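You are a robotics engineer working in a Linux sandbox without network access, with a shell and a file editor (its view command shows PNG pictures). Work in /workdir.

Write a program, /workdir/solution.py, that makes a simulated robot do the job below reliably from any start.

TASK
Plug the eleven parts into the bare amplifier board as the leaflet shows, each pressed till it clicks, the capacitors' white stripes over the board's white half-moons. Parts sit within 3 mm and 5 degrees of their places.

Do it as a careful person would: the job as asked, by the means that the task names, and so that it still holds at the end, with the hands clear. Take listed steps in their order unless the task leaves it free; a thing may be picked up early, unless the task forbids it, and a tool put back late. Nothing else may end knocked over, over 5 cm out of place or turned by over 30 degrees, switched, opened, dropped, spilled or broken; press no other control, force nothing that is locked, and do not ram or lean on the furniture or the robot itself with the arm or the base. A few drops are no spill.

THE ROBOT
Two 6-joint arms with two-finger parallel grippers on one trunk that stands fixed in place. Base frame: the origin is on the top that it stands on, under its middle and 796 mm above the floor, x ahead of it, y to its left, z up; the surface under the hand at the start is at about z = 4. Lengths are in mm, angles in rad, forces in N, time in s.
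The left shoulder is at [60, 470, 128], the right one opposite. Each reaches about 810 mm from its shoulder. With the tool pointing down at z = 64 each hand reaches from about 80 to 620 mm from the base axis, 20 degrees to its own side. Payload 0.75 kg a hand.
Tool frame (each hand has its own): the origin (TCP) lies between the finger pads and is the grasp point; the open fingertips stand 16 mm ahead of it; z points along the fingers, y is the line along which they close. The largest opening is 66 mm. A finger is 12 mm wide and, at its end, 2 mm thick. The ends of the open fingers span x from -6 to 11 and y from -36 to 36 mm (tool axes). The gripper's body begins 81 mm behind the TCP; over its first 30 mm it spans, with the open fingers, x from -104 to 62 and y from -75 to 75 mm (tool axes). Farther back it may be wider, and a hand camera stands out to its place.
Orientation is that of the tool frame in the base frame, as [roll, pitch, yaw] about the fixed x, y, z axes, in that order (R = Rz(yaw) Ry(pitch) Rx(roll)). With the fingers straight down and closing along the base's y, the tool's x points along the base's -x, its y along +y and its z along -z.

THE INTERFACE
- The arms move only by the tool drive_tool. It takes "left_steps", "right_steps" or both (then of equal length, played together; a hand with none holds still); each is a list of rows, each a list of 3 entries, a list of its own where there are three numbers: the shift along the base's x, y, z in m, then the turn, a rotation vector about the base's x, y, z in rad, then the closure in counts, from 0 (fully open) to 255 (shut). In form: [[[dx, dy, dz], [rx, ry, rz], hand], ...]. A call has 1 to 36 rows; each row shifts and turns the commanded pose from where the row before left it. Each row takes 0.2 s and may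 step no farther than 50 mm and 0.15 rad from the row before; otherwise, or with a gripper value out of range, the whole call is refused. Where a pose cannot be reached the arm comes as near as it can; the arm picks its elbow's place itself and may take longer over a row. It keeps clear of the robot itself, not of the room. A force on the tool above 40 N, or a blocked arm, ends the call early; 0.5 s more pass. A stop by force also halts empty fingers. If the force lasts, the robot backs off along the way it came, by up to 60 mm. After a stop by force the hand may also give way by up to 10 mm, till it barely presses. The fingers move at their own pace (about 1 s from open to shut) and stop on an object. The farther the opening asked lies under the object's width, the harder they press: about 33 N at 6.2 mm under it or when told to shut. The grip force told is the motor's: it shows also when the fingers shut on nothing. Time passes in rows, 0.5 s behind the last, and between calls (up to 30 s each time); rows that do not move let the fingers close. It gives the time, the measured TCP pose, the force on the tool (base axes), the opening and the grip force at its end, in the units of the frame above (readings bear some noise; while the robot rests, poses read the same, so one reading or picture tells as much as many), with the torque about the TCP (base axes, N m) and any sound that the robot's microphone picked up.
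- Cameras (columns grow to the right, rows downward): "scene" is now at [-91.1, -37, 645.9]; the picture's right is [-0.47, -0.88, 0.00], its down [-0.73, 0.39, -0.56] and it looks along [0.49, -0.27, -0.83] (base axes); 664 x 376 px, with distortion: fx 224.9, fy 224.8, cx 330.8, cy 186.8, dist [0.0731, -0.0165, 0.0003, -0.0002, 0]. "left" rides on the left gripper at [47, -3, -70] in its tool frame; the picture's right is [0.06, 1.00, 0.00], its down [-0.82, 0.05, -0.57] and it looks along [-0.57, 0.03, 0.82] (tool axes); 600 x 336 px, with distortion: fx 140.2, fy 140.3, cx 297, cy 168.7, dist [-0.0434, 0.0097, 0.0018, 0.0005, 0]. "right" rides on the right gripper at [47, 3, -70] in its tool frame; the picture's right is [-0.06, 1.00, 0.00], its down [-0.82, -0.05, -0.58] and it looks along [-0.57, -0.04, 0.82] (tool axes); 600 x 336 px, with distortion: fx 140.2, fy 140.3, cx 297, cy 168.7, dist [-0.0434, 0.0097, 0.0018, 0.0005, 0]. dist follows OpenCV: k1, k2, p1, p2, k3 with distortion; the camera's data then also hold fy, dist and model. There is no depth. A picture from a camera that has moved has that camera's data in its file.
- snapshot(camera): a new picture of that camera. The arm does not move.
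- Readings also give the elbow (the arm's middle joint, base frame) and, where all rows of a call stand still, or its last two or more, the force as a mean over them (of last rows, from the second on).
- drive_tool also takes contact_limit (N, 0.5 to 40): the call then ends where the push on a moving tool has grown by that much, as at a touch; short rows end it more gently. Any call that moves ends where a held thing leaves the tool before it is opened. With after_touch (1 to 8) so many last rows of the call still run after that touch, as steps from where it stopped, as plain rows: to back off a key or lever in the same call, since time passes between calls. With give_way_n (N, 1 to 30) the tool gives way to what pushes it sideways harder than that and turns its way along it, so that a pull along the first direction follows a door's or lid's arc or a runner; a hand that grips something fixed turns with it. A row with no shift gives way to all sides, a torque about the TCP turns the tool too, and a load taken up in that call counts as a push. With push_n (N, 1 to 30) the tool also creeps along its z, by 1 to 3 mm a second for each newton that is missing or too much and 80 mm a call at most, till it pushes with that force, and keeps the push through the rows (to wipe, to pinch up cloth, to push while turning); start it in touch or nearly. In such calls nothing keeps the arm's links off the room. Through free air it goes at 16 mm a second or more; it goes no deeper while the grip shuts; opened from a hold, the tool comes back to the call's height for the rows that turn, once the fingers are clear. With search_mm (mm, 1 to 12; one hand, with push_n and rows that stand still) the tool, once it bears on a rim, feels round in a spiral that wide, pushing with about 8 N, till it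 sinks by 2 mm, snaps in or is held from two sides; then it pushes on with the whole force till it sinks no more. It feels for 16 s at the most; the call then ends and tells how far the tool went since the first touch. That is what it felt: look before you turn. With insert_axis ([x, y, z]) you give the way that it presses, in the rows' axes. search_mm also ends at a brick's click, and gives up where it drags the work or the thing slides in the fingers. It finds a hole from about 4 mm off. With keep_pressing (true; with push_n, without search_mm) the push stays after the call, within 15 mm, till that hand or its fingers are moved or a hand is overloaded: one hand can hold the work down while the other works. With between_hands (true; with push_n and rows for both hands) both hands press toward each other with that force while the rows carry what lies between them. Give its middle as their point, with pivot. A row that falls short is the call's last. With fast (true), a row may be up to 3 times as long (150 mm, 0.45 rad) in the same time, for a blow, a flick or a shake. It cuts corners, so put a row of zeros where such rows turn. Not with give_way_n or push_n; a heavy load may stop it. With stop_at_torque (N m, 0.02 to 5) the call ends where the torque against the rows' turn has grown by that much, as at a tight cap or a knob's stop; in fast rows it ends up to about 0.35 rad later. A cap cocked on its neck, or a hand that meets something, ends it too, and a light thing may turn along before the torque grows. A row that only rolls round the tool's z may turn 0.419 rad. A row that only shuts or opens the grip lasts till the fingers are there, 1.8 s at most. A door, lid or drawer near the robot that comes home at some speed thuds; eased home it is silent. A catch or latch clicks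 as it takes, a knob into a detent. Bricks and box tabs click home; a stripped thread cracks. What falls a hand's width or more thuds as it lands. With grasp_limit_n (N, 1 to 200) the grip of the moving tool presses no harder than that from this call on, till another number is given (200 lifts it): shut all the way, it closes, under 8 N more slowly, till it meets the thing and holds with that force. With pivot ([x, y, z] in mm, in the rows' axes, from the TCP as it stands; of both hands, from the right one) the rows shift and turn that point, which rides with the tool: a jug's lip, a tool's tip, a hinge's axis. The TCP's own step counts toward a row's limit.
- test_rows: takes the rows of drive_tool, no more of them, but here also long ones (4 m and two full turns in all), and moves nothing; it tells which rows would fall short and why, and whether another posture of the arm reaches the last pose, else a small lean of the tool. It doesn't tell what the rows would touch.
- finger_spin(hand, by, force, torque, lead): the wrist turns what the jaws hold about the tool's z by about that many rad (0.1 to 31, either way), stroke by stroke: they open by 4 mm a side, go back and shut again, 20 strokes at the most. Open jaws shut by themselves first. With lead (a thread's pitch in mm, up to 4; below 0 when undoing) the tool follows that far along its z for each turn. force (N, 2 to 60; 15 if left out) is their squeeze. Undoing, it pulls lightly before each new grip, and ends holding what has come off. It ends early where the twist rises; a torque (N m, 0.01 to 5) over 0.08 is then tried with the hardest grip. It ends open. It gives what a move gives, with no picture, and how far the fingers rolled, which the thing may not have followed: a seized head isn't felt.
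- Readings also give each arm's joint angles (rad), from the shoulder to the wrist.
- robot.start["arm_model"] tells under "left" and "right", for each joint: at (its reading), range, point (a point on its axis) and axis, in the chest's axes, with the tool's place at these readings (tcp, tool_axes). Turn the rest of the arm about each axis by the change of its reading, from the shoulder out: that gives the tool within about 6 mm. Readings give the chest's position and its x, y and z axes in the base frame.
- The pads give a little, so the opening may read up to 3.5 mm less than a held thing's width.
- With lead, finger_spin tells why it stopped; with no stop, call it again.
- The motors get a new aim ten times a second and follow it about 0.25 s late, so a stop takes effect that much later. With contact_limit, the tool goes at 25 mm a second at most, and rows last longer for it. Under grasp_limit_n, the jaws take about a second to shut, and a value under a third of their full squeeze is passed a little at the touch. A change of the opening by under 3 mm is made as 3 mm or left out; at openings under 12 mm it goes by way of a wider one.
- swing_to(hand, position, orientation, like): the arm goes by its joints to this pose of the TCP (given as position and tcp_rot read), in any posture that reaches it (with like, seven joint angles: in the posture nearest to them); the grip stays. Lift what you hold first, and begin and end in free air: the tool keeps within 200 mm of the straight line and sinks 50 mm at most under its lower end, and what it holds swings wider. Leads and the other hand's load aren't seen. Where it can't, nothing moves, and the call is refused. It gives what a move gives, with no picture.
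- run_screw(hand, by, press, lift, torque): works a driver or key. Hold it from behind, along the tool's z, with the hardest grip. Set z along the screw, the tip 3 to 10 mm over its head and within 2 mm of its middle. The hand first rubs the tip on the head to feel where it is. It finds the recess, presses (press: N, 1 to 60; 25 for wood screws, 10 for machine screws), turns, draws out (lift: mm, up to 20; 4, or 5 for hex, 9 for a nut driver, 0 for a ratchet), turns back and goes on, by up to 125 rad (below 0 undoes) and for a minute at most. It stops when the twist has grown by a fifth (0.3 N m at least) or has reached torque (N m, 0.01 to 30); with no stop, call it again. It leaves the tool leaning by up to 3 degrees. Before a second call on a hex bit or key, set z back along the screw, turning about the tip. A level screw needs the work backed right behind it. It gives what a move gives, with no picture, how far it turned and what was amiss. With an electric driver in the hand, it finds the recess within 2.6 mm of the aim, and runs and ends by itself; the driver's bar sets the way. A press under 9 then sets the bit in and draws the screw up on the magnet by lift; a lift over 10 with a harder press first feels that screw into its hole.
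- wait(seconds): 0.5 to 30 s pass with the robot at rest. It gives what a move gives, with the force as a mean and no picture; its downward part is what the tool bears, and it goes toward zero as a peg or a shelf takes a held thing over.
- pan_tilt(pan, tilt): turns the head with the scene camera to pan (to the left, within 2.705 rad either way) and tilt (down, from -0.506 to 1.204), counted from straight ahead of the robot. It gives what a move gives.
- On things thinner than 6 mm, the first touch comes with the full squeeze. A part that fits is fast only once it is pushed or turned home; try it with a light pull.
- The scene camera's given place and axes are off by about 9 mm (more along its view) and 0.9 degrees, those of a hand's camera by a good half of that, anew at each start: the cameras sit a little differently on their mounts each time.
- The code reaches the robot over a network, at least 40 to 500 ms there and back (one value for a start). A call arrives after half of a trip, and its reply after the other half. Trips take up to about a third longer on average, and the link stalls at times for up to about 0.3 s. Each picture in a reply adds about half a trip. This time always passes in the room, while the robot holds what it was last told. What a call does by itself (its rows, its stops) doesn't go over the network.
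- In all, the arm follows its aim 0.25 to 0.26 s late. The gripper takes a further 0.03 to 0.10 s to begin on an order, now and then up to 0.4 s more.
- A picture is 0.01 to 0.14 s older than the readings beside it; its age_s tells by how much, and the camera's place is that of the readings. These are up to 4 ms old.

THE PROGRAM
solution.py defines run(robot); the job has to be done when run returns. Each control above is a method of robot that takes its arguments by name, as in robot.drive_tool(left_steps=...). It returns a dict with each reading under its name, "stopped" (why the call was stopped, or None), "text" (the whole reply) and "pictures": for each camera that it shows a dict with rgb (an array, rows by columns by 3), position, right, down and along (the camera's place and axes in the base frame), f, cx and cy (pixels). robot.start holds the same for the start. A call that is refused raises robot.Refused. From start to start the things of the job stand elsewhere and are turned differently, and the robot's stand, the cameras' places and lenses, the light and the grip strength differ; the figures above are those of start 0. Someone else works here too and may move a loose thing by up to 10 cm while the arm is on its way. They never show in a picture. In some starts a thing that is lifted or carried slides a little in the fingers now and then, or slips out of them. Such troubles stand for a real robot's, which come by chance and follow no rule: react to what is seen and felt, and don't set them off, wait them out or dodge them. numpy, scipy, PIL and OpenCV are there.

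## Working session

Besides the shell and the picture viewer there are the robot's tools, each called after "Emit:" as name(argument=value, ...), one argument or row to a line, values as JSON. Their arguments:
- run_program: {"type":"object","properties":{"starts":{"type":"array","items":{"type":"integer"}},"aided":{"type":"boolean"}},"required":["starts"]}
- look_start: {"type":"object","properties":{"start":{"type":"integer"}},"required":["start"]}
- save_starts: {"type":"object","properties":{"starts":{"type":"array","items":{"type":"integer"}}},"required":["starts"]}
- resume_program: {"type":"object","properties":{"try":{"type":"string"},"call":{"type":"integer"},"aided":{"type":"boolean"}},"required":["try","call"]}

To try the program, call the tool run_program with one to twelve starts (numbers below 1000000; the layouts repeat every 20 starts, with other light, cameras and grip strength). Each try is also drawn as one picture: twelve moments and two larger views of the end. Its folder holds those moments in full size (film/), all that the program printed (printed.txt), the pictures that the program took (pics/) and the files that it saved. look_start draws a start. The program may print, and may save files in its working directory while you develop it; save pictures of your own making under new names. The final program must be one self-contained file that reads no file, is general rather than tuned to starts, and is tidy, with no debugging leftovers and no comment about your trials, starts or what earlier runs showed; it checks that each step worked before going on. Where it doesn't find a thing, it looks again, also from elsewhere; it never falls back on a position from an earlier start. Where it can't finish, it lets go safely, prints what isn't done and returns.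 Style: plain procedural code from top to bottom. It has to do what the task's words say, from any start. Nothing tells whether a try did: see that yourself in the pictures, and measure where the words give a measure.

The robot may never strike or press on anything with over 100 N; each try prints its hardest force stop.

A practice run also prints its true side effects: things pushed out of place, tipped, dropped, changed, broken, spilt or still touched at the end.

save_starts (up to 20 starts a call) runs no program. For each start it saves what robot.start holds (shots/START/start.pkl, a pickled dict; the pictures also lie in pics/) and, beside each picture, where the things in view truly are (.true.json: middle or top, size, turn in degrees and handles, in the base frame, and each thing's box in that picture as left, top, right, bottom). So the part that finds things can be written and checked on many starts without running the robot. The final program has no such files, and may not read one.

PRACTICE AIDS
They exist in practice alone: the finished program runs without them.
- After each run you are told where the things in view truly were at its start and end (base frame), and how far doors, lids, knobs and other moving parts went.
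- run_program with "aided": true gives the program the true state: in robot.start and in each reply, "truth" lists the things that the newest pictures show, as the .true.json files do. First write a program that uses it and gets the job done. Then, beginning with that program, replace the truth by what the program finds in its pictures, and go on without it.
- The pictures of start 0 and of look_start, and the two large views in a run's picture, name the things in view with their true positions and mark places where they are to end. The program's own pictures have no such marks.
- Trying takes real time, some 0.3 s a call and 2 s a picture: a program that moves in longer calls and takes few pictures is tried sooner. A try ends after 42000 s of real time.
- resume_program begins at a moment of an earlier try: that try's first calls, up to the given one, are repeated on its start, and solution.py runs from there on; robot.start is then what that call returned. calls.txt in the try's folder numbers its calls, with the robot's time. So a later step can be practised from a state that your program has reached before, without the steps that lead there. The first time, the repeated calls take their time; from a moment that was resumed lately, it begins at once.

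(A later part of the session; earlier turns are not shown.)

```bash
cd /workdir && cat src/50_find.py
```

```text
# ---------------------------------------------------------------- finding the stands and the parts

# In the bench's frame, which is where the board lies at first.
TABLE_TOP = -25.6
MAT_TOP = -21.6
MAT_FRONT = -72.0
STAND_TOP = -9.2


def fixtures():
    return [{'shape': HOLDER, 'pose': WORLD['board']}] + WORLD['stands']


def resting_parts(but=None):
    return [part for part in WORLD['parts'] if part['pose'] is not None and part is not but]


def middle_of(part):
    return apply(part['pose'], part['shape']['middle'])


def lies_on(fixture, points):
    return np.all(abs(apply(inverse(fixture['pose']), points)[..., :2]) < fixture['shape']['hull'].max(0)[:2], -1)


def floor_under(points):
    """The height of the table, the mat, the stands or the board under points."""
    level = WORLD['bench'][2, 3] + np.where(apply(inverse(WORLD['bench']), points)[..., 0] > MAT_FRONT, MAT_TOP, TABLE_TOP)
    for fixture in fixtures():
        level = np.where(lies_on(fixture, points), fixture['pose'][2, 3], level)
    return level


def parts_mask(view):
    """The pixels that the known parts cover."""
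    mask = np.zeros(view['free'].shape, bool)
    for part in WORLD['parts']:
        placed = view['tool'] @ part['in hand'] if part is ARM[view['hand']]['held'] else part['pose']
        if placed is not None:
            mask |= cover(view, apply(placed, part['shape']['hull']))
    return grown(mask, 3)


def layers(views, points, images):
    """The images' values at a grid of points, for each view that looks down on them; NaN where it does not."""
    stack = []
    for view, image in zip(views, images):
        values, shown = sample(view, points, image)
        sight = points - view['camera'][:3, 3]
        distance = np.linalg.norm(sight, axis=-1)
        shown &= (-sight[..., 2] > 0.5 * distance) & (distance < 380) & (sight @ view['camera'][:3, 2] > 0)
        values[~shown] = np.nan
        stack.append(values)
    return np.array(stack)


def typical(stack, share=0.5):
    """The value that this share of the views stays under; zero where there is none."""
    ranks = np.round(np.maximum(np.isfinite(stack).sum(0) - 1, 0) * share).astype(int)
    return np.nan_to_num(np.take_along_axis(np.sort(stack, 0), ranks[None], 0)[0])


def mosaic(views, points):
    return typical(layers(views, points, [view['rgb'] / view['white'] for view in views]))


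def patches(views, point, radius, count, others):
    """Patches from the views that show a point best, from as different sides as may be."""
    offers = []
    for view in views:
        column, row = np.round(project(view, point)).astype(int)
        sight = view['camera'][:3, 3] - point
        distance = np.linalg.norm(sight)
        if 0 <= row < view['free'].shape[0] and 0 <= column < view['free'].shape[1] and view['free'][row, column] \
                and sight[2] > 0.4 * distance:
            offers.append([distance, sight / distance, view])
    pieces = []
    while offers and len(pieces) < count:
        _, direction, view = offers.pop(int(np.argmin([offer[0] for offer in offers])))
        piece = patch(view, point, radius, others)
        if piece is not None and piece['shown'].mean() > 0.5:
            pieces.append(piece)
            for offer in offers:
                offer[0] *= 1 + 0.5 * np.exp(-np.sum((offer[1] - direction) ** 2) / 0.15)
    return pieces


def find_stand(views, colour, guess, reach):
    """The pose of a stand near a guess, or None."""
    seen = mosaic(views, plane(guess, np.arange(-reach - 70, reach + 71, 2), np.arange(-reach - 90, reach + 91, 2)))
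    best = 0.3, None
    for angle in range(-20, 21, 2):
        x, y, _ = abs(plane(turn('z', -angle), np.arange(-70, 71, 2), np.arange(-90, 91, 2))).transpose(2, 0, 1)
        top = np.array(MATERIALS[colour][0]) * np.clip(abs(x - SLOTS[1]) / 4, 0.4, 0.9)[..., None]
        model = np.where(((x < STAND_SIZE[0]) & (y < STAND_SIZE[1]))[..., None], top, (0.68, 0.66, 0.62))
        weights = ((x < STAND_SIZE[0] + 6) & (y < STAND_SIZE[1] + 8)).astype(np.float32)
        scores = cv2.matchTemplate(seen, model.astype(np.float32), cv2.TM_CCOEFF_NORMED, mask=weights)
        _, score, _, (column, row) = cv2.minMaxLoc(np.nan_to_num(scores, posinf=0))
        if score > best[0]:
            best = score, guess @ shift(2 * row - reach, 2 * column - reach) @ turn('z', angle)
    if best[1] is None:
        return None
    pieces = patches(views, best[1][:3, 3], 100, 4, fixtures()[:1])
    return match(pieces, STANDS[colour], best[1], np.diag((4, 4, 0.1, 1e-4, 1e-4, 0.05)), (2, 1, 0.5, 0, 0))[0]


def unlikeness(colours, material):
    """The squared distance of colours from a material's, in units of what is usual."""
    base, dimmest, brightest = MATERIALS[material]
    base = np.float32(base)
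    lit = np.clip(colours @ base / (base @ base), dimmest, brightest)
    return ((colours - lit[..., None] * base) ** 2).sum(-1) / (0.05 + 0.1 * lit * base.max()) ** 2


def likeness(view, material):
    """How much each pixel looks like a material. The cooler's metal is known by the ripple of its fins."""
    colours = view['rgb'] / view['white']
    if material != 'metal':
        return np.exp(-unlikeness(colours, material))
    grey = colours.max(2)
    ripple = cv2.morphologyEx(grey, cv2.MORPH_CLOSE, np.ones((3, 3), np.uint8)) - grey
    return cv2.blur(np.minimum(ripple * 10, 1), (3, 3)) * (grey - colours.min(2) < 0.15)


def peaks(votes, least):
    """The local maxima of a map, best first."""
    found = np.argwhere((votes == cv2.dilate(votes, np.ones((9, 9), np.uint8))) & (votes > least))
    return sorted(map(tuple, found), key=lambda peak: -votes[peak])


def coloured_spots(views, form):
    """The spots on the bench that look most like a kind of part."""
    points = plane(WORLD['bench'], np.arange(-220, 92, 2.0), np.arange(-340, 341, 2.0))
    points[..., 2] = floor_under(points)
    spread, share = (3, 0.7) if form['key'] == 'blue' else (1, 0.5)  # a can that lies stripe up shows only a thin blue rim
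    images = [cv2.dilate(likeness(view, form['key']) * ~parts_mask(view), np.ones((spread, spread))) for view in views]
    votes = np.max([typical(layers(views, points + (0, 0, height), images), share) for height in (6, 13)], 0)
    votes = cv2.GaussianBlur(votes, (0, 0), form['size'].mean() / 5)
    xx, yy, xy = (cv2.Sobel(votes, -1, dx, dy) for dx, dy in ((2, 0), (0, 2), (1, 1)))
    roundness = (-(xx + yy) - np.hypot(xx - yy, 2 * xy)) * form['size'].mean() ** 2 / 100
    return [points[peak] for peak in peaks(roundness, 0.03)]


def blocked_spots(views):
    """The spots where something stands over a slot."""
    spots = []
    for stand, x in itertools.product(WORLD['stands'], SLOTS):
        points = plane(stand['pose'], x + np.array([-5, 0, 5]), np.arange(-68, 69, 2.0))
        levels = layers(views, points, [view['rgb'].max(2) for view in views])
        depths = typical(1 - levels[:, 1] / np.maximum(levels[:, [0, 2]].min(1), 1), 0.8)
        hidden = cv2.GaussianBlur(1 - depths[None] / max(np.percentile(depths, 80), 0.05), (0, 0), 3)
        spots += [points[1, peak[1]] for peak in peaks(hidden, 0.4)]
    return spots


def lying_attitudes(form, point):
    """The ways in which a part can lie at a point. On the board it may also lean on its neighbours."""
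    rolls = (0, 90) if len(form['turns']) > 1 else range(30, 360, 60)
    leans = (90, 60, 35) if lies_on(fixtures()[0], point) else [90]
    return [turn('y', lean) @ turn('z', roll) for lean in leans for roll in rolls] + [turn('y', 180)]


def laid(form, attitude_, point):
    """The pose of a part that rests in an attitude with its middle over a point."""
    placed = shift(*point) @ attitude_ @ shift(*-form['middle'])
    return shift(z=floor_under(np.array(point, float)) - apply(placed, form['body'])[:, 2].min()) @ placed


def upright(placed):
    return placed[2, 2] > 0.95


def spreads_at(form, placed, lying=(6, 6, 2, 0.1, 0.1, 0.3)):
    """The ways in which a resting part may stray from its expected pose."""
    if upright(placed):
        return np.diag((3, 5, 0.15, 0.003, 0.003, 0.002 if form['kind'] == 'choke' else 0.1))
    return np.r_[np.diag(lying), [(0, 0, 0, *placed[:3, 2] * 2 * lying[5] * (form['kind'] in STRIPED))]]


def colour_match(piece, form, labels, distance):
    """How well the colours of a shape stand out in a patch, for each shift of its drawing."""
    names, labels = materials(form), labels[::2, ::2]
    if 'gains' not in piece:
        size = len(piece['shown']) // 3 * 2 + 1
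        plain = cv2.medianBlur(np.clip(piece['colours'] * 180, 0, 255).astype(np.uint8), size) / np.float32(180)
        oddness = np.log1p(((piece['colours'] - plain) ** 2).sum(2) / 0.12**2)
        usable = piece['shown'] & (piece['others'][::2, ::2] < 1 / distance)
        piece['gains'] = {name: (np.minimum(oddness, 2) - np.log1p(unlikeness(piece['colours'], name)) * 1.3) * usable
                          for name in set(names[1:])}
    return sum(cv2.filter2D(gains, -1, np.float32(names == name)[labels], borderType=cv2.BORDER_CONSTANT)
               for name, gains in piece['gains'].items()) / max((labels > 0).sum(), 1)


def sweep(pieces, form, placed, shifts):
    """The best of these shifts of a placed shape, by how its colours or its fins stand out in the patches, and that score."""
    total, middle = 0, apply(placed, form['middle'])
    for piece in pieces:
        labels = cast(piece, form, placed)[1]
        if form['kind'] == 'cooler':
            scores = cv2.dilate(ribbing(piece, form, labels), np.ones((3, 3) if len(pieces) > 1 else (1, 1)))
        else:
            scores = colour_match(piece, form, labels, np.linalg.norm(middle - piece['camera'][:3, 3]))
        local = apply(inverse(piece['camera']), np.r_[[middle], middle + shifts])
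        flat = local[:, 1::-1] / local[:, 2:] / piece['pitch']
        total += map_coordinates(scores, (flat[1:] - flat[0]).T + len(scores) // 2, order=1)
    return shift(*shifts[np.argmax(total)]) @ placed, total.max() / len(pieces)


def guesses(views, form, point, others, reach=18):
    """The rough poses that a part near a point may have, each with its score, best first."""
    point = np.r_[point[:2], floor_under(point)]
    pieces = patches(views, point + (0, 0, 9), np.linalg.norm(form['size']) / 2 + reach, 3, others)
    if not pieces:
        return []
    steps = np.arange(-reach, reach + 1, 1.5)
    spots = point + corners(steps, steps, [0])
    spots[:, 2] = floor_under(spots)
    found = [sweep(pieces, form, laid(form, turn('z', yaw) @ attitude_, point), spots - point)
             for attitude_ in lying_attitudes(form, point) for yaw in range(0, 360, 20)]
    for stand, x, angle in itertools.product(WORLD['stands'], SLOTS, (0,) if len(form['turns']) > 1 else (0, 180)):
        local = apply(inverse(stand['pose']), point)
        if abs(local[0] - x) < reach and abs(local[1]) < STAND_SIZE[1] + 10:
            placed, score = sweep(pieces, form, stand['pose'] @ shift(x, local[1]) @ turn('z', angle),
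                                  corners(np.arange(-7.5, 8, 1.5), steps, [0]) @ stand['pose'][:3, :3].T)
            found.append((placed, score + 0.1))
    return sorted(found, key=lambda entry: -entry[1])


def recognise(views, form, rough, others):
    """Fits a part from rough poses. Gives each fit with its verdict, best first."""
    middle = apply(rough[0], form['middle'])
    pieces = patches(views, middle, np.linalg.norm(form['size']) / 2 + 8, 5, others)
    tries = [(guess, guess, None) for guess in rough]
    for count, blurs in ((20, (1, 0.5)), (7, (0.5, 0, 0, 0))):
        tries = [(guess, *match(pieces, form, guess, spreads_at(form, guess), blurs, placed))
                 for guess, placed, _ in tries[:count]]
        tries.sort(key=lambda entry: -entry[2][0] * (1.05 if upright(entry[0]) else 1))
    return [entry[1:] for entry in tries]


def merit(form, placed, verdict):
    """How convincing a fit is; a true one comes to about one or more."""
    middle, (gain, misfit) = apply(placed, form['middle']), verdict[:2] / max(verdict[2], 100)
    if lies_on(fixtures()[0], middle):  # the dark board gives less contrast
        return (gain - 3 * max(0, misfit - 0.45)) / 1.5
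    x, y, _ = apply(inverse(WORLD['bench']), middle)
    unusual = (x < -230 or x > 82 or abs(y) > 280) * (1.5 if form['key'] in ('black', 'metal') else 0.4)
    return (gain - max(0, misfit - 0.6) - unusual) / (1.0 if form['kind'] == 'cooler' else 2.3)


def difference(form, first, second):
    """How far apart two poses of a part are, in mm and in rad, allowing for its symmetry."""
    distance = np.linalg.norm(apply(first, form['middle']) - apply(second, form['middle']))
    return distance, min(np.linalg.norm(twist(inverse(first) @ second @ turn('z', angle))[3:]) for angle in form['turns'])


def adopt(part, fits):
    """Takes the best fit as a part's pose, and notes whether the other ways round fit clearly worse."""
    form, (placed, verdict) = part['shape'], fits[0]
    rivals = [other[0] for rival, other in fits if difference(form, placed, rival)[1] > 0.6
              and upright(rival) >= upright(placed)]
    part.update(pose=rested(form, placed), merit=merit(form, placed, verdict), sure=max(rivals, default=0) < 0.97 * verdict[0])


def search(views):
    """Finds, in these pictures, the parts whose place is not known."""
    for part in WORLD['parts']:
        if part['pose'] is not None:
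            continue
        form, others = part['shape'], fixtures() + resting_parts()
        spots = coloured_spots(views, form)[:14 if form['key'] == 'black' else 4]
        spots = (blocked_spots(views) if form['key'] in ('black', 'metal') else []) + spots
        taken = [middle_of(other) for other in resting_parts()]
        best = 0.75, None
        for spot in spots:
            if any(np.hypot(*(spot - place)[:2]) < 11 for place in taken):
                continue
            rough = guesses(views, form, spot, others)
            if not rough or rough[0][1] < 0.1:
                continue
            fits = recognise(views, form, [placed for placed, _ in rough], others)
            middle = apply(fits[0][0], form['middle'])
            if all(np.hypot(*(middle - place)[:2]) > 11 for place in taken) and merit(form, *fits[0]) > best[0]:
                best = merit(form, *fits[0]), fits
                if best[0] > 1.12:
                    break
        if best[1] is not None:
            adopt(part, best[1])


# ---------------------------------------------------------------- what else is on the bench

LEAFLET_FOOT = 82.0
LEAFLET_LEAN = 20.0
TRUNK_FRONT = 45.0


def find_leaflet(views):
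    """The frame of the leaflet's foot: that of the leaning plane on which the pictures agree best."""
    greys = [view['rgb'].mean(2).astype(np.float32) for view in views]
    best = 0.3, WORLD['bench'] @ shift(LEAFLET_FOOT - 10, 0, MAT_TOP)
    for offset, yaw in itertools.product(range(-24, 25, 2), range(-4, 5, 2)):
        foot = WORLD['bench'] @ shift(LEAFLET_FOOT + offset, 70, MAT_TOP) @ turn('z', yaw)
        stack = layers(views, plane(foot @ turn('y', LEAFLET_LEAN - 90), np.arange(8, 130, 3), np.arange(-190, 190, 3)), greys)
        details = np.array([layer - cv2.GaussianBlur(layer, (7, 7), 2.5) for layer in stack])
        known = np.isfinite(details)
        details = np.where(known, details, 0)
        agreement = (details.sum(0) ** 2 - (details**2).sum(0)).sum() / ((known.sum(0) - 1) * (details**2).sum(0) + 1e-9).sum()
        if agreement > best[0]:
            best = agreement, foot
    return best[1]


def map_points():
    return plane(shift(*MAP_ORIGIN), np.arange(MAP_SHAPE[0]) * CELL, np.arange(MAP_SHAPE[1]) * CELL)


def bench_map(views):
    """The heights of the bench and of the clutter on it. Without pictures, all of it counts as crowded."""
    points = map_points()
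    heights = points[..., 2] = floor_under(points)
    x, y, _ = np.moveaxis(apply(inverse(WORLD['bench']), points), -1, 0)
    clutter = np.full(MAP_SHAPE, 55.0)
    if views:
        views = [dict(view, free=view['free'] & ~parts_mask(view)) for view in views]
        seen = mosaic(views, points + (0, 0, 3))
        odd = (np.ptp(seen, axis=2) > 0.17) | (seen.max(2) < 0.4)
        odd &= ~grown(heights > WORLD['bench'][2, 3] + MAT_TOP + 1, 6)
        for part in resting_parts():
            odd &= np.hypot(*np.moveaxis(points - middle_of(part), -1, 0)[:2]) > np.linalg.norm(part['shape']['size']) / 2
        thin, wide = (grown(~grown(~odd, pixels), pixels + spare) for pixels, spare in ((1, 1), (7, 6)))
        _, labels, boxes, _ = cv2.connectedComponentsWithStats(thin.astype(np.uint8))
        thin &= (boxes[:, 2:4].max(1) * CELL > 27)[labels]
        clutter = np.where(wide | (x > 90) | (abs(y) > 345), 55, np.where(thin, np.where(abs(y) > 290, 45, 16), 0))
    slope = apply(inverse(WORLD['leaflet']), points)[..., 0] / np.tan(np.radians(LEAFLET_LEAN))
    leaflet, trunk = np.minimum(slope + 4, 300) * (abs(y - 70) < 240), 170 * (points[..., 0] < TRUNK_FRONT)
    return np.max([np.minimum(heights, WORLD['bench'][2, 3] + MAT_TOP), clutter, leaflet, trunk], 0).astype(np.float32)


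def height_map(but=None):
    """The heights of the bench, the stands, the board and the parts at rest."""
    heights = WORLD['heights'].copy()
    for thing in fixtures() + resting_parts(but):
        raise_map(heights, apply(thing['pose'], thing['shape']['hull']))
    return heights


# ---------------------------------------------------------------- looking round

# Where each hand looks, in the bench's frame, and its yaw and pitch.
SURVEY = {'right': ((-100, -60, 30, -10), (-110, -220, -30, 0), (-20, -150, 0, -25), (10, -240, -80, 0), (0, -170, 70, -20)),
          'left': ((-120, 120, -60, -15), (-130, 230, 10, 10), (-80, 170, 60, -10), (-20, 250, 0, -20),
                   (-10, 130, -20, -25), (30, 130, -80, -20), (40, 210, -90, 0), (-70, 200, -130, 0))}


def call_up(hand):
    """Makes room for a hand by parking the other one."""
    other = HANDS[1 - HANDS.index(hand)]
    if tool_pose(other)[1, 3] * SIDE[other] < 330 or tool_pose(other)[2, 3] < 200:
        park(other)


def survey(hand, twisted=0.0):
    """Takes pictures all over a hand's half of the bench, with the hand turned by so many degrees more."""
    call_up(hand)
    views = []
    for x, y, yaw, pitch in SURVEY[hand]:
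        goal = standpoint(hand, apply(WORLD['bench'], (x, y, STAND_TOP)), attitude(yaw + twisted, pitch), 150, 22)
        if goal is not None and travel(hand, goal):
            views.append(look(hand))
    return views


def nearer_hand(point):
    return 'left' if point[1] > max(WORLD['bench'][1, 3] + 100, -70) else 'right'


def look_from(hand, point, direction):
    """Takes a close picture of a point from about this direction, or gives None."""
    options = list(itertools.product(range(-180, 180, 30), (-35, -15, 5, 30), (12, 30), (110, 125, 145, 175, 220)))
    goals = np.array([aimed(hand, point, distance, attitude(yaw, pitch), drop) for yaw, pitch, drop, distance in options])
    joints = joints_for(hand, goals)
    distances = np.array(options)[:, 3]
    sights = ((goals @ ARM[hand]['eye'])[:, :3, 3] - point) / distances[:, None]
    costs = np.linalg.norm(sights - direction / np.linalg.norm(direction), axis=1) + distances / 150 \
        + 0.05 * abs(joints - ARM[hand]['joints']).max(1)
    good = reachable(joints, 0.08) & (headroom(widened(height_map(), 10), goals, hand_points(hand)) > 16)
    call_up(hand)
    for index in [index for index in np.argsort(costs) if good[index]][:4]:
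        if travel(hand, goals[index]):
            return look(hand)
    return None


def examine(part):
    """Looks at a part from close by till it is plain how it rests. Gives the pictures."""
    form, expected, point, views = part['shape'], part['pose'], middle_of(part), []
    hand = nearer_hand(point)
    telling = expected[:3, 0 if abs(expected[2, 2]) > 0.7 else 2] * (1, 1, 0)
    aside = np.cross(telling, (0, 0, 1))
    for direction in (telling, -telling, aside, -aside):
        view = look_from(hand, point, direction + (0, 0, 1.3))
        views += [view] if view else []
        if len(views) < 2:
            continue
        others = fixtures() + resting_parts(part)
        rough = [placed for placed, _ in guesses(views, form, point, others, 12)]
        rough.insert(1, expected)
        adopt(part, recognise(views, form, rough, others))
        if part['sure'] and part['merit'] > 1:
            break
    return views


def inspect(part):
    """Examines a part, also where it has got to nearby. Where it is not found, its pose becomes None."""
    part['inspected'] = True
    for _ in range(2):
        views = examine(part)
        if len(views) < 2 or part['merit'] >= 0.75:
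            return
        part['pose'] = None
        search(views)
        if part['pose'] is None:
            break
    part['pose'], WORLD['stale'] = None, True


def rested(form, placed):
    """A part's pose with its height put right: on the floor if it stands, else at least not in it."""
    depth = floor_under(apply(placed, form['middle'])) - apply(placed, form['body'])[:, 2].min()
    return shift(z=depth if upright(placed) else np.clip(depth, 0, 2)) @ placed


def refit(part, views, slack=0.05):
    """Corrects a resting part's pose from pictures; gives False where they show that it is not there."""
    form, placed = part['shape'], rested(part['shape'], part['pose'])
    pieces = patches(views, middle_of(part), np.linalg.norm(form['size']) / 2 + 13, 3, fixtures() + resting_parts(part))
    if sum(compare(piece, form, placed)[0][2] for piece in pieces) <= sum((cast(piece, form, placed)[1] > 0).sum() for piece in pieces) / 12:
        return True
    spreads = spreads_at(form, placed, (3, 3, 0.3, 0.02, 0.02, 0.08))
    if form['kind'] == 'cooler':  # matching alone would lock on to any of its fins
        steps = np.arange(-11, 11.1, 0.25)
        placed = sweep(pieces, form, placed, corners(steps, steps, [0]))[0]
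        fitted, verdict = match(pieces, form, placed, spreads, (0, 0, 0), None, slack)
    else:
        starts = [shift(*step) @ placed for step in corners(range(-8, 9, 4), range(-8, 9, 4), [0]) if step.any()]
        fitted, verdict = best_match(pieces, form, placed, spreads, starts, slack)
    if merit(form, fitted, verdict) < 0.55 and verdict[0] < 1.6 * verdict[1] + 0.1 * verdict[2]:
        return False
    part['pose'] = rested(form, fitted)
    return True


def move_fixture(old, new, parts):
    for part in parts:
        part['pose'] = new @ inverse(old) @ part['pose']
    return new


def track_board(view, reach):
    """Corrects the pose of the board, and of the parts in it, from a picture; tells whether it was seen."""
    found = board_in_view(view, reach)
    if found is None:
        return False
    whiten = np.linalg.cholesky(np.linalg.inv(found[1] + np.diag([0.05] * 3 + [0.0005] * 3) ** 2)).T
    level = shift(z=WORLD['bench'][2, 3] - WORLD['board'][2, 3]) @ WORLD['board']

    def board(unknowns):
        return level @ pose(unknowns[:3] * (reach / 3, reach / 3, 0.6), unknowns[3:] * (0.002, 0.002, reach / 400))

    def residuals(unknowns):
        return np.r_[whiten @ twist(inverse(board(unknowns) @ found[0]) @ view['camera']), unknowns]

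    values = fit(residuals, np.zeros(6), 6) * (1, 1, 1, 0, 0, 1)
    inside = [part for part in resting_parts() if part['site'] is not None]
    WORLD['board'] = move_fixture(WORLD['board'], board(values), inside)
    return True


def locate_board(hand):
    """Looks for the board from well above. Gives the picture in which it was found, or None."""
    call_up(hand)
    for angles in CALIBRATION_ATTITUDES[hand][:4]:
        goal = standpoint(hand, WORLD['board'][:3, 3], attitude(*angles), 190, 28, 45)
        if goal is not None and travel(hand, goal):
            view = look(hand)
            if track_board(view, 110):
                return view
    return None


def track_stand(stand, view, point):
    """Corrects a stand's pose across its slots from their dark lines; tells whether the picture agrees with it."""
    xs, ys = np.arange(-60, 60.1, 0.25), np.arange(-69, 70, 3.0)
    points = plane(stand['pose'], xs, ys)
    colours, shown = sample(dict(view, free=view['free'] & ~parts_mask(view)), points)
    grey = colours.mean(2)
    dark = np.minimum(2.5 * (1 - grey / (cv2.morphologyEx(grey, cv2.MORPH_CLOSE, np.ones((33, 1))) + 1)), 1)
    profile = np.r_[[-0.5] * 16, [1] * 17, [-0.5] * 16][:, None] / 17
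    weights = cv2.erode(shown.astype(np.float32), np.ones((33, 1))) / (1 + np.sum((points - point) ** 2, -1) / 30**2)
    lines = cv2.filter2D(dark, -1, profile) * weights
    pivot = apply(inverse(stand['pose']), point)[1]
    moves = corners(np.arange(-20, 20.1, 0.25), np.arange(-0.1, 0.101, 0.005), [0])
    rows = [(slot + moves[:, :1] - moves[:, 1:2] * (ys - pivot) - xs[0]) * 4 for slot in SLOTS]
    scores, counts = (sum(map_coordinates(layer, [row, 0 * row + np.arange(len(ys))], order=1).sum(1) for row in rows)
                      for layer in (lines, weights))
    best = np.argmax(scores / (counts + 2) - 3 * moves[:, 1] ** 2)
    if scores[best] > 0.3 * counts[best] and counts[best] > 3:
        across, yaw, _ = moves[best]
        riders = [part for part in resting_parts() if abs(across) > 3 and lies_on(stand, middle_of(part))]
        stand['pose'] = move_fixture(stand['pose'], stand['pose'] @ pose((across, pivot, 0), (0, 0, yaw)) @ shift(y=-pivot), riders)
        return True
    return np.median(counts) < 4


def take_stock(views):
    """Finds the leaflet, the stands and the loose parts in pictures of the whole bench."""
    WORLD['leaflet'] = find_leaflet(views)
    WORLD['stands'] = []
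    for colour, y in (('pink', 200), ('white', -200)):
        placed = find_stand(views, colour, WORLD['bench'] @ shift(0, y, STAND_TOP), 120)
        if placed is not None:
            WORLD['stands'].append({'shape': STANDS[colour], 'pose': placed})
    for part in resting_parts():
        if part['site'] is None and not refit(part, views, 0.6):
            part['pose'] = None
    search(views)
    WORLD['heights'] = bench_map(views)


def look_round():
    """Goes over the whole bench again, from other sides each time."""
    WORLD['heights'] = bench_map([])
    WORLD['rounds'] += 1
    views = []
    for hand in ('right', 'left'):
        views += filter(None, [locate_board(hand)])
        views += survey(hand, (0, 25, -25)[WORLD['rounds'] % 3])
    if views:
        take_stock(views)
    WORLD['stale'] = False
```

```bash
cd /workdir && cat devlog.py && cat ps.sh tq.sh && ls tries 2>/dev/null | tail -15; ls
```

```text
import pickle, time, traceback, sys as _sys
CAP = 1900
DEV = {'clock': 0, 'n': 0, 'depth': 0}
class Logged:
    def __init__(s,robot):
        s.r=robot; s.start=robot.start; s.Refused=robot.Refused; s.f=open('log.pkl','wb')
    def __getattr__(s,n):
        def call(**k):
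            o=getattr(s.r,n)(**k); DEV['n']+=1; DEV['clock']=o.get('clock',DEV['clock']); DEV['last']=o
            pickle.dump((n,k,dict(o)),s.f); s.f.flush()
            h='left' if 'left_steps' in k else 'right'
            if DEV['clock']>CAP: raise KeyboardInterrupt
            if o.get('stopped') or o.get('heard'): note('   !!',h,o.get('heard'),str(o.get('stopped'))[:110],o.get('the %s tool went since the first touch'%h,''))
            elif 'search_mm' in k: note('   !! search ended',o.get('the %s tool went since the first touch'%h,''))
            return o
        return call
def note(*a):
    with open('trace.txt','a') as f: print('%3d %6.1f'%(DEV['n'],DEV['clock']),' '*DEV['depth'],*a,file=f)
def brief(x):
    if isinstance(x,np.ndarray) and x.shape==(4,4): return 'T%s/%d/%d'%(x[:3,3].round(1),np.degrees(np.arccos(np.clip(x[2,2],-1,1))),heading(x))
    if isinstance(x,np.ndarray): return str(x.round(2)) if x.size<8 else 'arr'
    if isinstance(x,dict):
        if 'site' in x and 'shape' in x: return x['shape']['kind'][:5]+'@'+(brief(x['pose']) if x['pose'] is not None else 'None')+('' if x.get('sure') else '?')
        if 'remaining' in x: return x['kind']+brief(place_pose(x))
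        if 'grasp' in x: return 'plan(%.2f %s w%.0f)'%(x['cost'],x['hand'],x['width'])
        if 'text' in x: return ''
        return 'view' if 'rgb' in x else 'dict'
    if isinstance(x,(list,tuple)): return '['+' '.join(brief(y) for y in x[:3])+']' if len(x)<4 else '[%d]'%len(x)
    if isinstance(x,(float,np.floating)): return '%.2f'%x
    return str(x)
def snap_state(tag):
    def slim(d): return {k:v for k,v in d.items() if k not in ('robot','rays','heights')}
    pickle.dump((tag,DEV['n'],{h:slim(ARM[h]) for h in HANDS},slim(WORLD),WORLD['heights'].astype(np.float16) if tag in('fill',) else None),DEV['states']); DEV['states'].flush()
def wrap(name,pre=False,extra=None,state=False):
    f=globals()[name]
    def g(*a,**k):
        if state: snap_state(name)
        if pre: note('>',name,*map(brief,a))
        before=extra(None,*a) if extra else None
        DEV['depth']+=1
        try: r=f(*a,**k)
        except Exception:
            if name=='fill': note(traceback.format_exc())
            raise
        finally: DEV['depth']-=1
        note('<' if pre else '-',name,*(map(brief,a) if not pre else ()),'=',brief(r),extra([before],*a) if extra else '')
        return r
    globals()[name]=g
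def delta(a,b): t=twist(b@inverse(a)); return '%s %s'%((b[:3,3]-a[:3,3]).round(1),np.degrees(t[3:]).round(1))
WORDS={'terminal':'terminal','relay':'relay','film capacitor':'film','choke':'choke','blue capacitor':'short blue','tall capacitor':'tall','cooler':'cooling','transformer':'transformer'}
def truth(part,T):
    try:
        tr=DEV['last'].get('truth')
        if not tr: return ''
        things=tr if isinstance(tr,list) else tr['things']
        for t in things:
            if 'bare amp' in t['name']: DEV['off']=np.array(t['centre'])+(0,0,9)-WORLD['board'][:3,3]
        mid=apply(T,(0,0,(part['shape']['size'][2]-6)/2))+DEV.get('off',0)
        c=[t for t in things if WORDS[part['shape']['kind']] in t['name']]
        if not c: return 'TR none'
        t=min(c,key=lambda t:np.linalg.norm(np.array(t['centre'])-mid))
        return 'TR d%s yaw %.0f (%.0f) tilt %s/%.0f'%((np.array(t['centre'])-mid).round(1),(t['yaw']+90-heading(T)+90)%180-90,t['yaw'],t['tilt'],np.degrees(np.arccos(np.clip(T[2,2],-1,1))))
    except Exception as e: return 'TRERR '+repr(e)+str(tr)[:200]
def x_grip(b,h,*a):
    p=ARM[h]['held']
    return p['in hand'].copy() if b is None else delta(b[0],p['in hand'])+' op %.1f '%ARM[h]['opening']+DEV.get('verdict','')+' '+truth(p,tool_pose(h)@p['in hand'])
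def x_refit(b,p,*a): return p['pose'].copy() if b is None else (delta(b[0],p['pose']) +truth(p,p['pose']) if p['pose'] is not None else '')+DEV.get('verdict','')
def x_board(b,*a): return WORLD['board'].copy() if b is None else delta(b[0],WORLD['board'])
def x_stand(b,s,*a): return s['pose'].copy() if b is None else delta(b[0],s['pose'])
def x_tool(b,h,point,*a):
    if b is None: return apply(tool_pose(h),point)
    return 'moved %s F %s yaw %.1f Mz %.2f'%((apply(tool_pose(h),point)-b[0]).round(1),DEV['last'][h+'_force'],heading(tool_pose(h)),ARM[h]['torque'])
def x_poke(b,h,place,off,*a):
    if b is None: return ARM[h]['held']
    T=tool_pose(h); Pl=place_pose(place); tx=(inverse(Pl)@T)[:2,0]
    return 'z %.1f F %s toolx %s'%((T@b[0]['in hand'])[2,3]-Pl[2,3],DEV['last'][h+'_force'],tx.round(1))
_lower=lower
def lower(h,goal,height,depth):
    r=_lower(h,goal,height,depth)
    if depth!=1 or ARM[h]['held'] is None: note('  lower miss',(apply(tool_pose(h),CONTACT)-apply(goal,CONTACT)).round(1),DEV['last'][h+'_force'])
    return r
def x_open(b,h,*a): return '' if b is None else 'op %.1f'%ARM[h]['opening']
def x_part(b,p,*a): return '' if b is None else brief(p)+' merit %.2f'%p.get('merit',0)
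def x_stock(b,*a): return '' if b is None else ''.join('\n           '+brief(p)+' %.2f'%p.get('merit',0) for p in WORLD['parts'] if not p['fast'])
_match=match
def match(*a,**k):
    r=_match(*a,**k); v=r[1]; DEV['verdict0']=DEV.get('verdict',''); DEV['verdict']=' g%.2f m%.2f n%d'%(v[0]/max(v[2],1),v[1]/max(v[2],1),v[2]); return r
_travel=travel
def travel(hand,goal,*a):
    r=_travel(hand,goal,*a)
    if not r: note('   travel failed',hand,brief(goal))
    return r
wrap('fill',True,state=True); wrap('pick',True,state=True); wrap('put',True,state=True); wrap('press_on_top',True); wrap('look_round',True,state=True); wrap('inspect',False,x_part,True); wrap('set_aside',True); wrap('shove',True)
wrap('measure_grip',extra=x_grip,state=True); wrap('refit',extra=x_refit,state=True); wrap('track_board',extra=x_board,state=True); wrap('track_stand',extra=x_stand,state=True)
wrap('bear',extra=x_tool); wrap('work_in'); wrap('anchored'); wrap('poke',extra=x_poke); wrap('plan'); wrap('take_stock',extra=x_stock,state=True); wrap('set_opening',extra=x_open);  wrap('locate_board')
job=run
def run(robot):
    np.set_printoptions(precision=2,suppress=True,linewidth=200)
    DEV['states']=open('states.pkl','wb'); t=time.process_time()
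    try: job(Logged(robot))
    except KeyboardInterrupt: print('cap')
    except Exception: note(traceback.format_exc()); print(traceback.format_exc()[-300:])
    note('cpu',time.process_time()-t); print('fast',sum(p['fast'] for p in WORLD['parts']),int(DEV['clock']))
#!/bin/bash
# ps.sh RUN : one line per pick
grep -E "> pick|< pick = False|> put|poke|bear .* (16|21|26|30|34|42) =|snap|pop|press_on_top|> look_round|> set_aside|stopped|Error|travel failed" runs/$1/trace.txt | awk '
/> pick/{split($5,a,"@"); k=a[1]; h="?"; if($0~/ left /)h="l"; if($0~/ right /)h="r"; match($0,/\]\/[0-9]+\//); printf "\n%s %ds %s%s/%s", $1,$2,k,substr($0,RSTART+1,RLENGTH-2),h; next}
/< pick = False/{printf " MISS"; next}
/> put/{printf " >%s:", substr($6,1,2); next}
/> press_on_top/{printf " TOP:"; next}
/> look_round/{printf " LOOK"; next}
/> set_aside/{printf " ASIDE"; next}
/travel failed/{printf " tf"; next}
/stopped/{printf " STOP"; next}
/Error/{printf " ERR"; next}
/poke/{match($0,/ z [-0-9.]+/); z=substr($0,RSTART+3,RLENGTH-3); printf " %s", z; next}
/bear/{match($0,/\] [0-9]+ =/); F=substr($0,RSTART+2,RLENGTH-4); printf " B%s", F; next}
/snap/{printf " SNAP"} /pop/{printf " POP"}'; echo
#!/bin/bash
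# tq.sh RUN A B [pattern] : very compact trace
awk -v a=$2 -v b=$3 '($1+0>=a && $1+0<=b && $1 ~ /^[0-9]+$/)' runs/$1/trace.txt | grep -E "${4:-.}" | grep -vE "locate_board|< fill|bear .*\] 0 =" | sed -E 's/ +/ /g; s/\[ /[/g; s/ \]/]/g; s/^([0-9]+) [0-9.]+ (- )?/\1 /; s/ ?view( [A-Za-z]+)? = None//; s/ toolx.*//; s/(poke|work_in) [a-z]+ [a-z]+T[^]]*\]\/[-0-9]+\/[-0-9]+/\1/; s/poke.* = /poke /; s/bear [a-z]+ \[[^]]*\]/B/; s/ = True moved//; s/dict view \[[^]]*\]//; s/-0\.([] ])/0\1/g; s/([0-9])\.([] ])/\1\2/g; s/ F \[[^,]*, [^,]*, ([-0-9]+)[^]]*\]/ F\1/; s/measure_grip [a-z]+/grip/; s/ n[0-9]+//; s/refit [a-z]+ ?@T[^]]*\][^ ]* \[view\]( 0.[0-9]+)? =/refit/; s/track_board view/tb/; s/lower miss (\[[^]]*\]).*/miss \1/; s/set_opening [a-z]+ /open /; s/= True //' | cut -c1-135
a1.py
b1.py
b2.py
b3.py
b4.py
b5.py
b6.py
b7.py
boards.pkl
brd.py
build.sh
c_009_start12.pkl
c_009_start22.pkl
c_011_start41.pkl
c_011_start42.pkl
c_011_start44.pkl
c_011_start46.pkl
c_011_start47.pkl
c_011_start52.pkl
cool.pkl
cool2.pkl
crop.py
devlog.py
ds.py
dv.py
e1.py
e2.py
e3.py
e4.py
ed.py
exp1.py
exp2.py
exp3.py
exp4.py
exp5.py
exp_head.py
g1.py
g2.py
g3.py
g4.py
g5.py
g6.py
g7.pkl
g7.py
grips.pkl
holds.pkl
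j1.py
j2.py
j3.py
j4.py
k1.png
k1.py
k2.py
k3.png
k3.py
k4.png
k4.py
k5.png
kin.py
m1.py
m2.py
m3.py
m4.py
mk_cases.py
mover.py
o1.txt
o2.txt
obs.pkl
p1.py
p10.py
p11.py
p2.py
p3.py
p4.py
p5.py
p6.py
p7.py
p8.py
p9.py
pics
pk.sh
plain.py
plain_old.py
ps.sh
q1.py
q10.py
q11.py
q2.py
q3.py
q4.py
q5.py
q6.py
q7.py
q8.py
q9.py
r1.py
r2.py
r3.py
r4.py
r5.py
refits.pkl
roll.pkl
roll2.pkl
roll3_0.pkl
roll3_1.pkl
runs
shots
solution.py
src
src_011
src_012
src_013
src_014
src_015
src_old
st.py
start0
t1.py
t10.py
t11.py
t12.py
t13.py
t14.py
t15.py
t16.py
t17.py
t18.py
t19.py
t2.py
t20.py
t21.py
t22.py
t23.py
t24.py
t25.py
t26.py
t3.py
t4.py
t5.py
t6.py
t7.py
t8.py
t9.py
tq.sh
ts.pkl
tv.sh
tw.sh
u1.py
u10.py
u11.py
u12.py
u13.py
u14.py
u15.py
u16.py
u17.py
u18.py
u19.py
u2.py
u3.py
u4.py
u5.py
u6.py
u7.py
u8.py
u9.py
v
w22.pkl
w24.pkl
w28.pkl
w31.pkl
w40.pkl
w43.pkl
```

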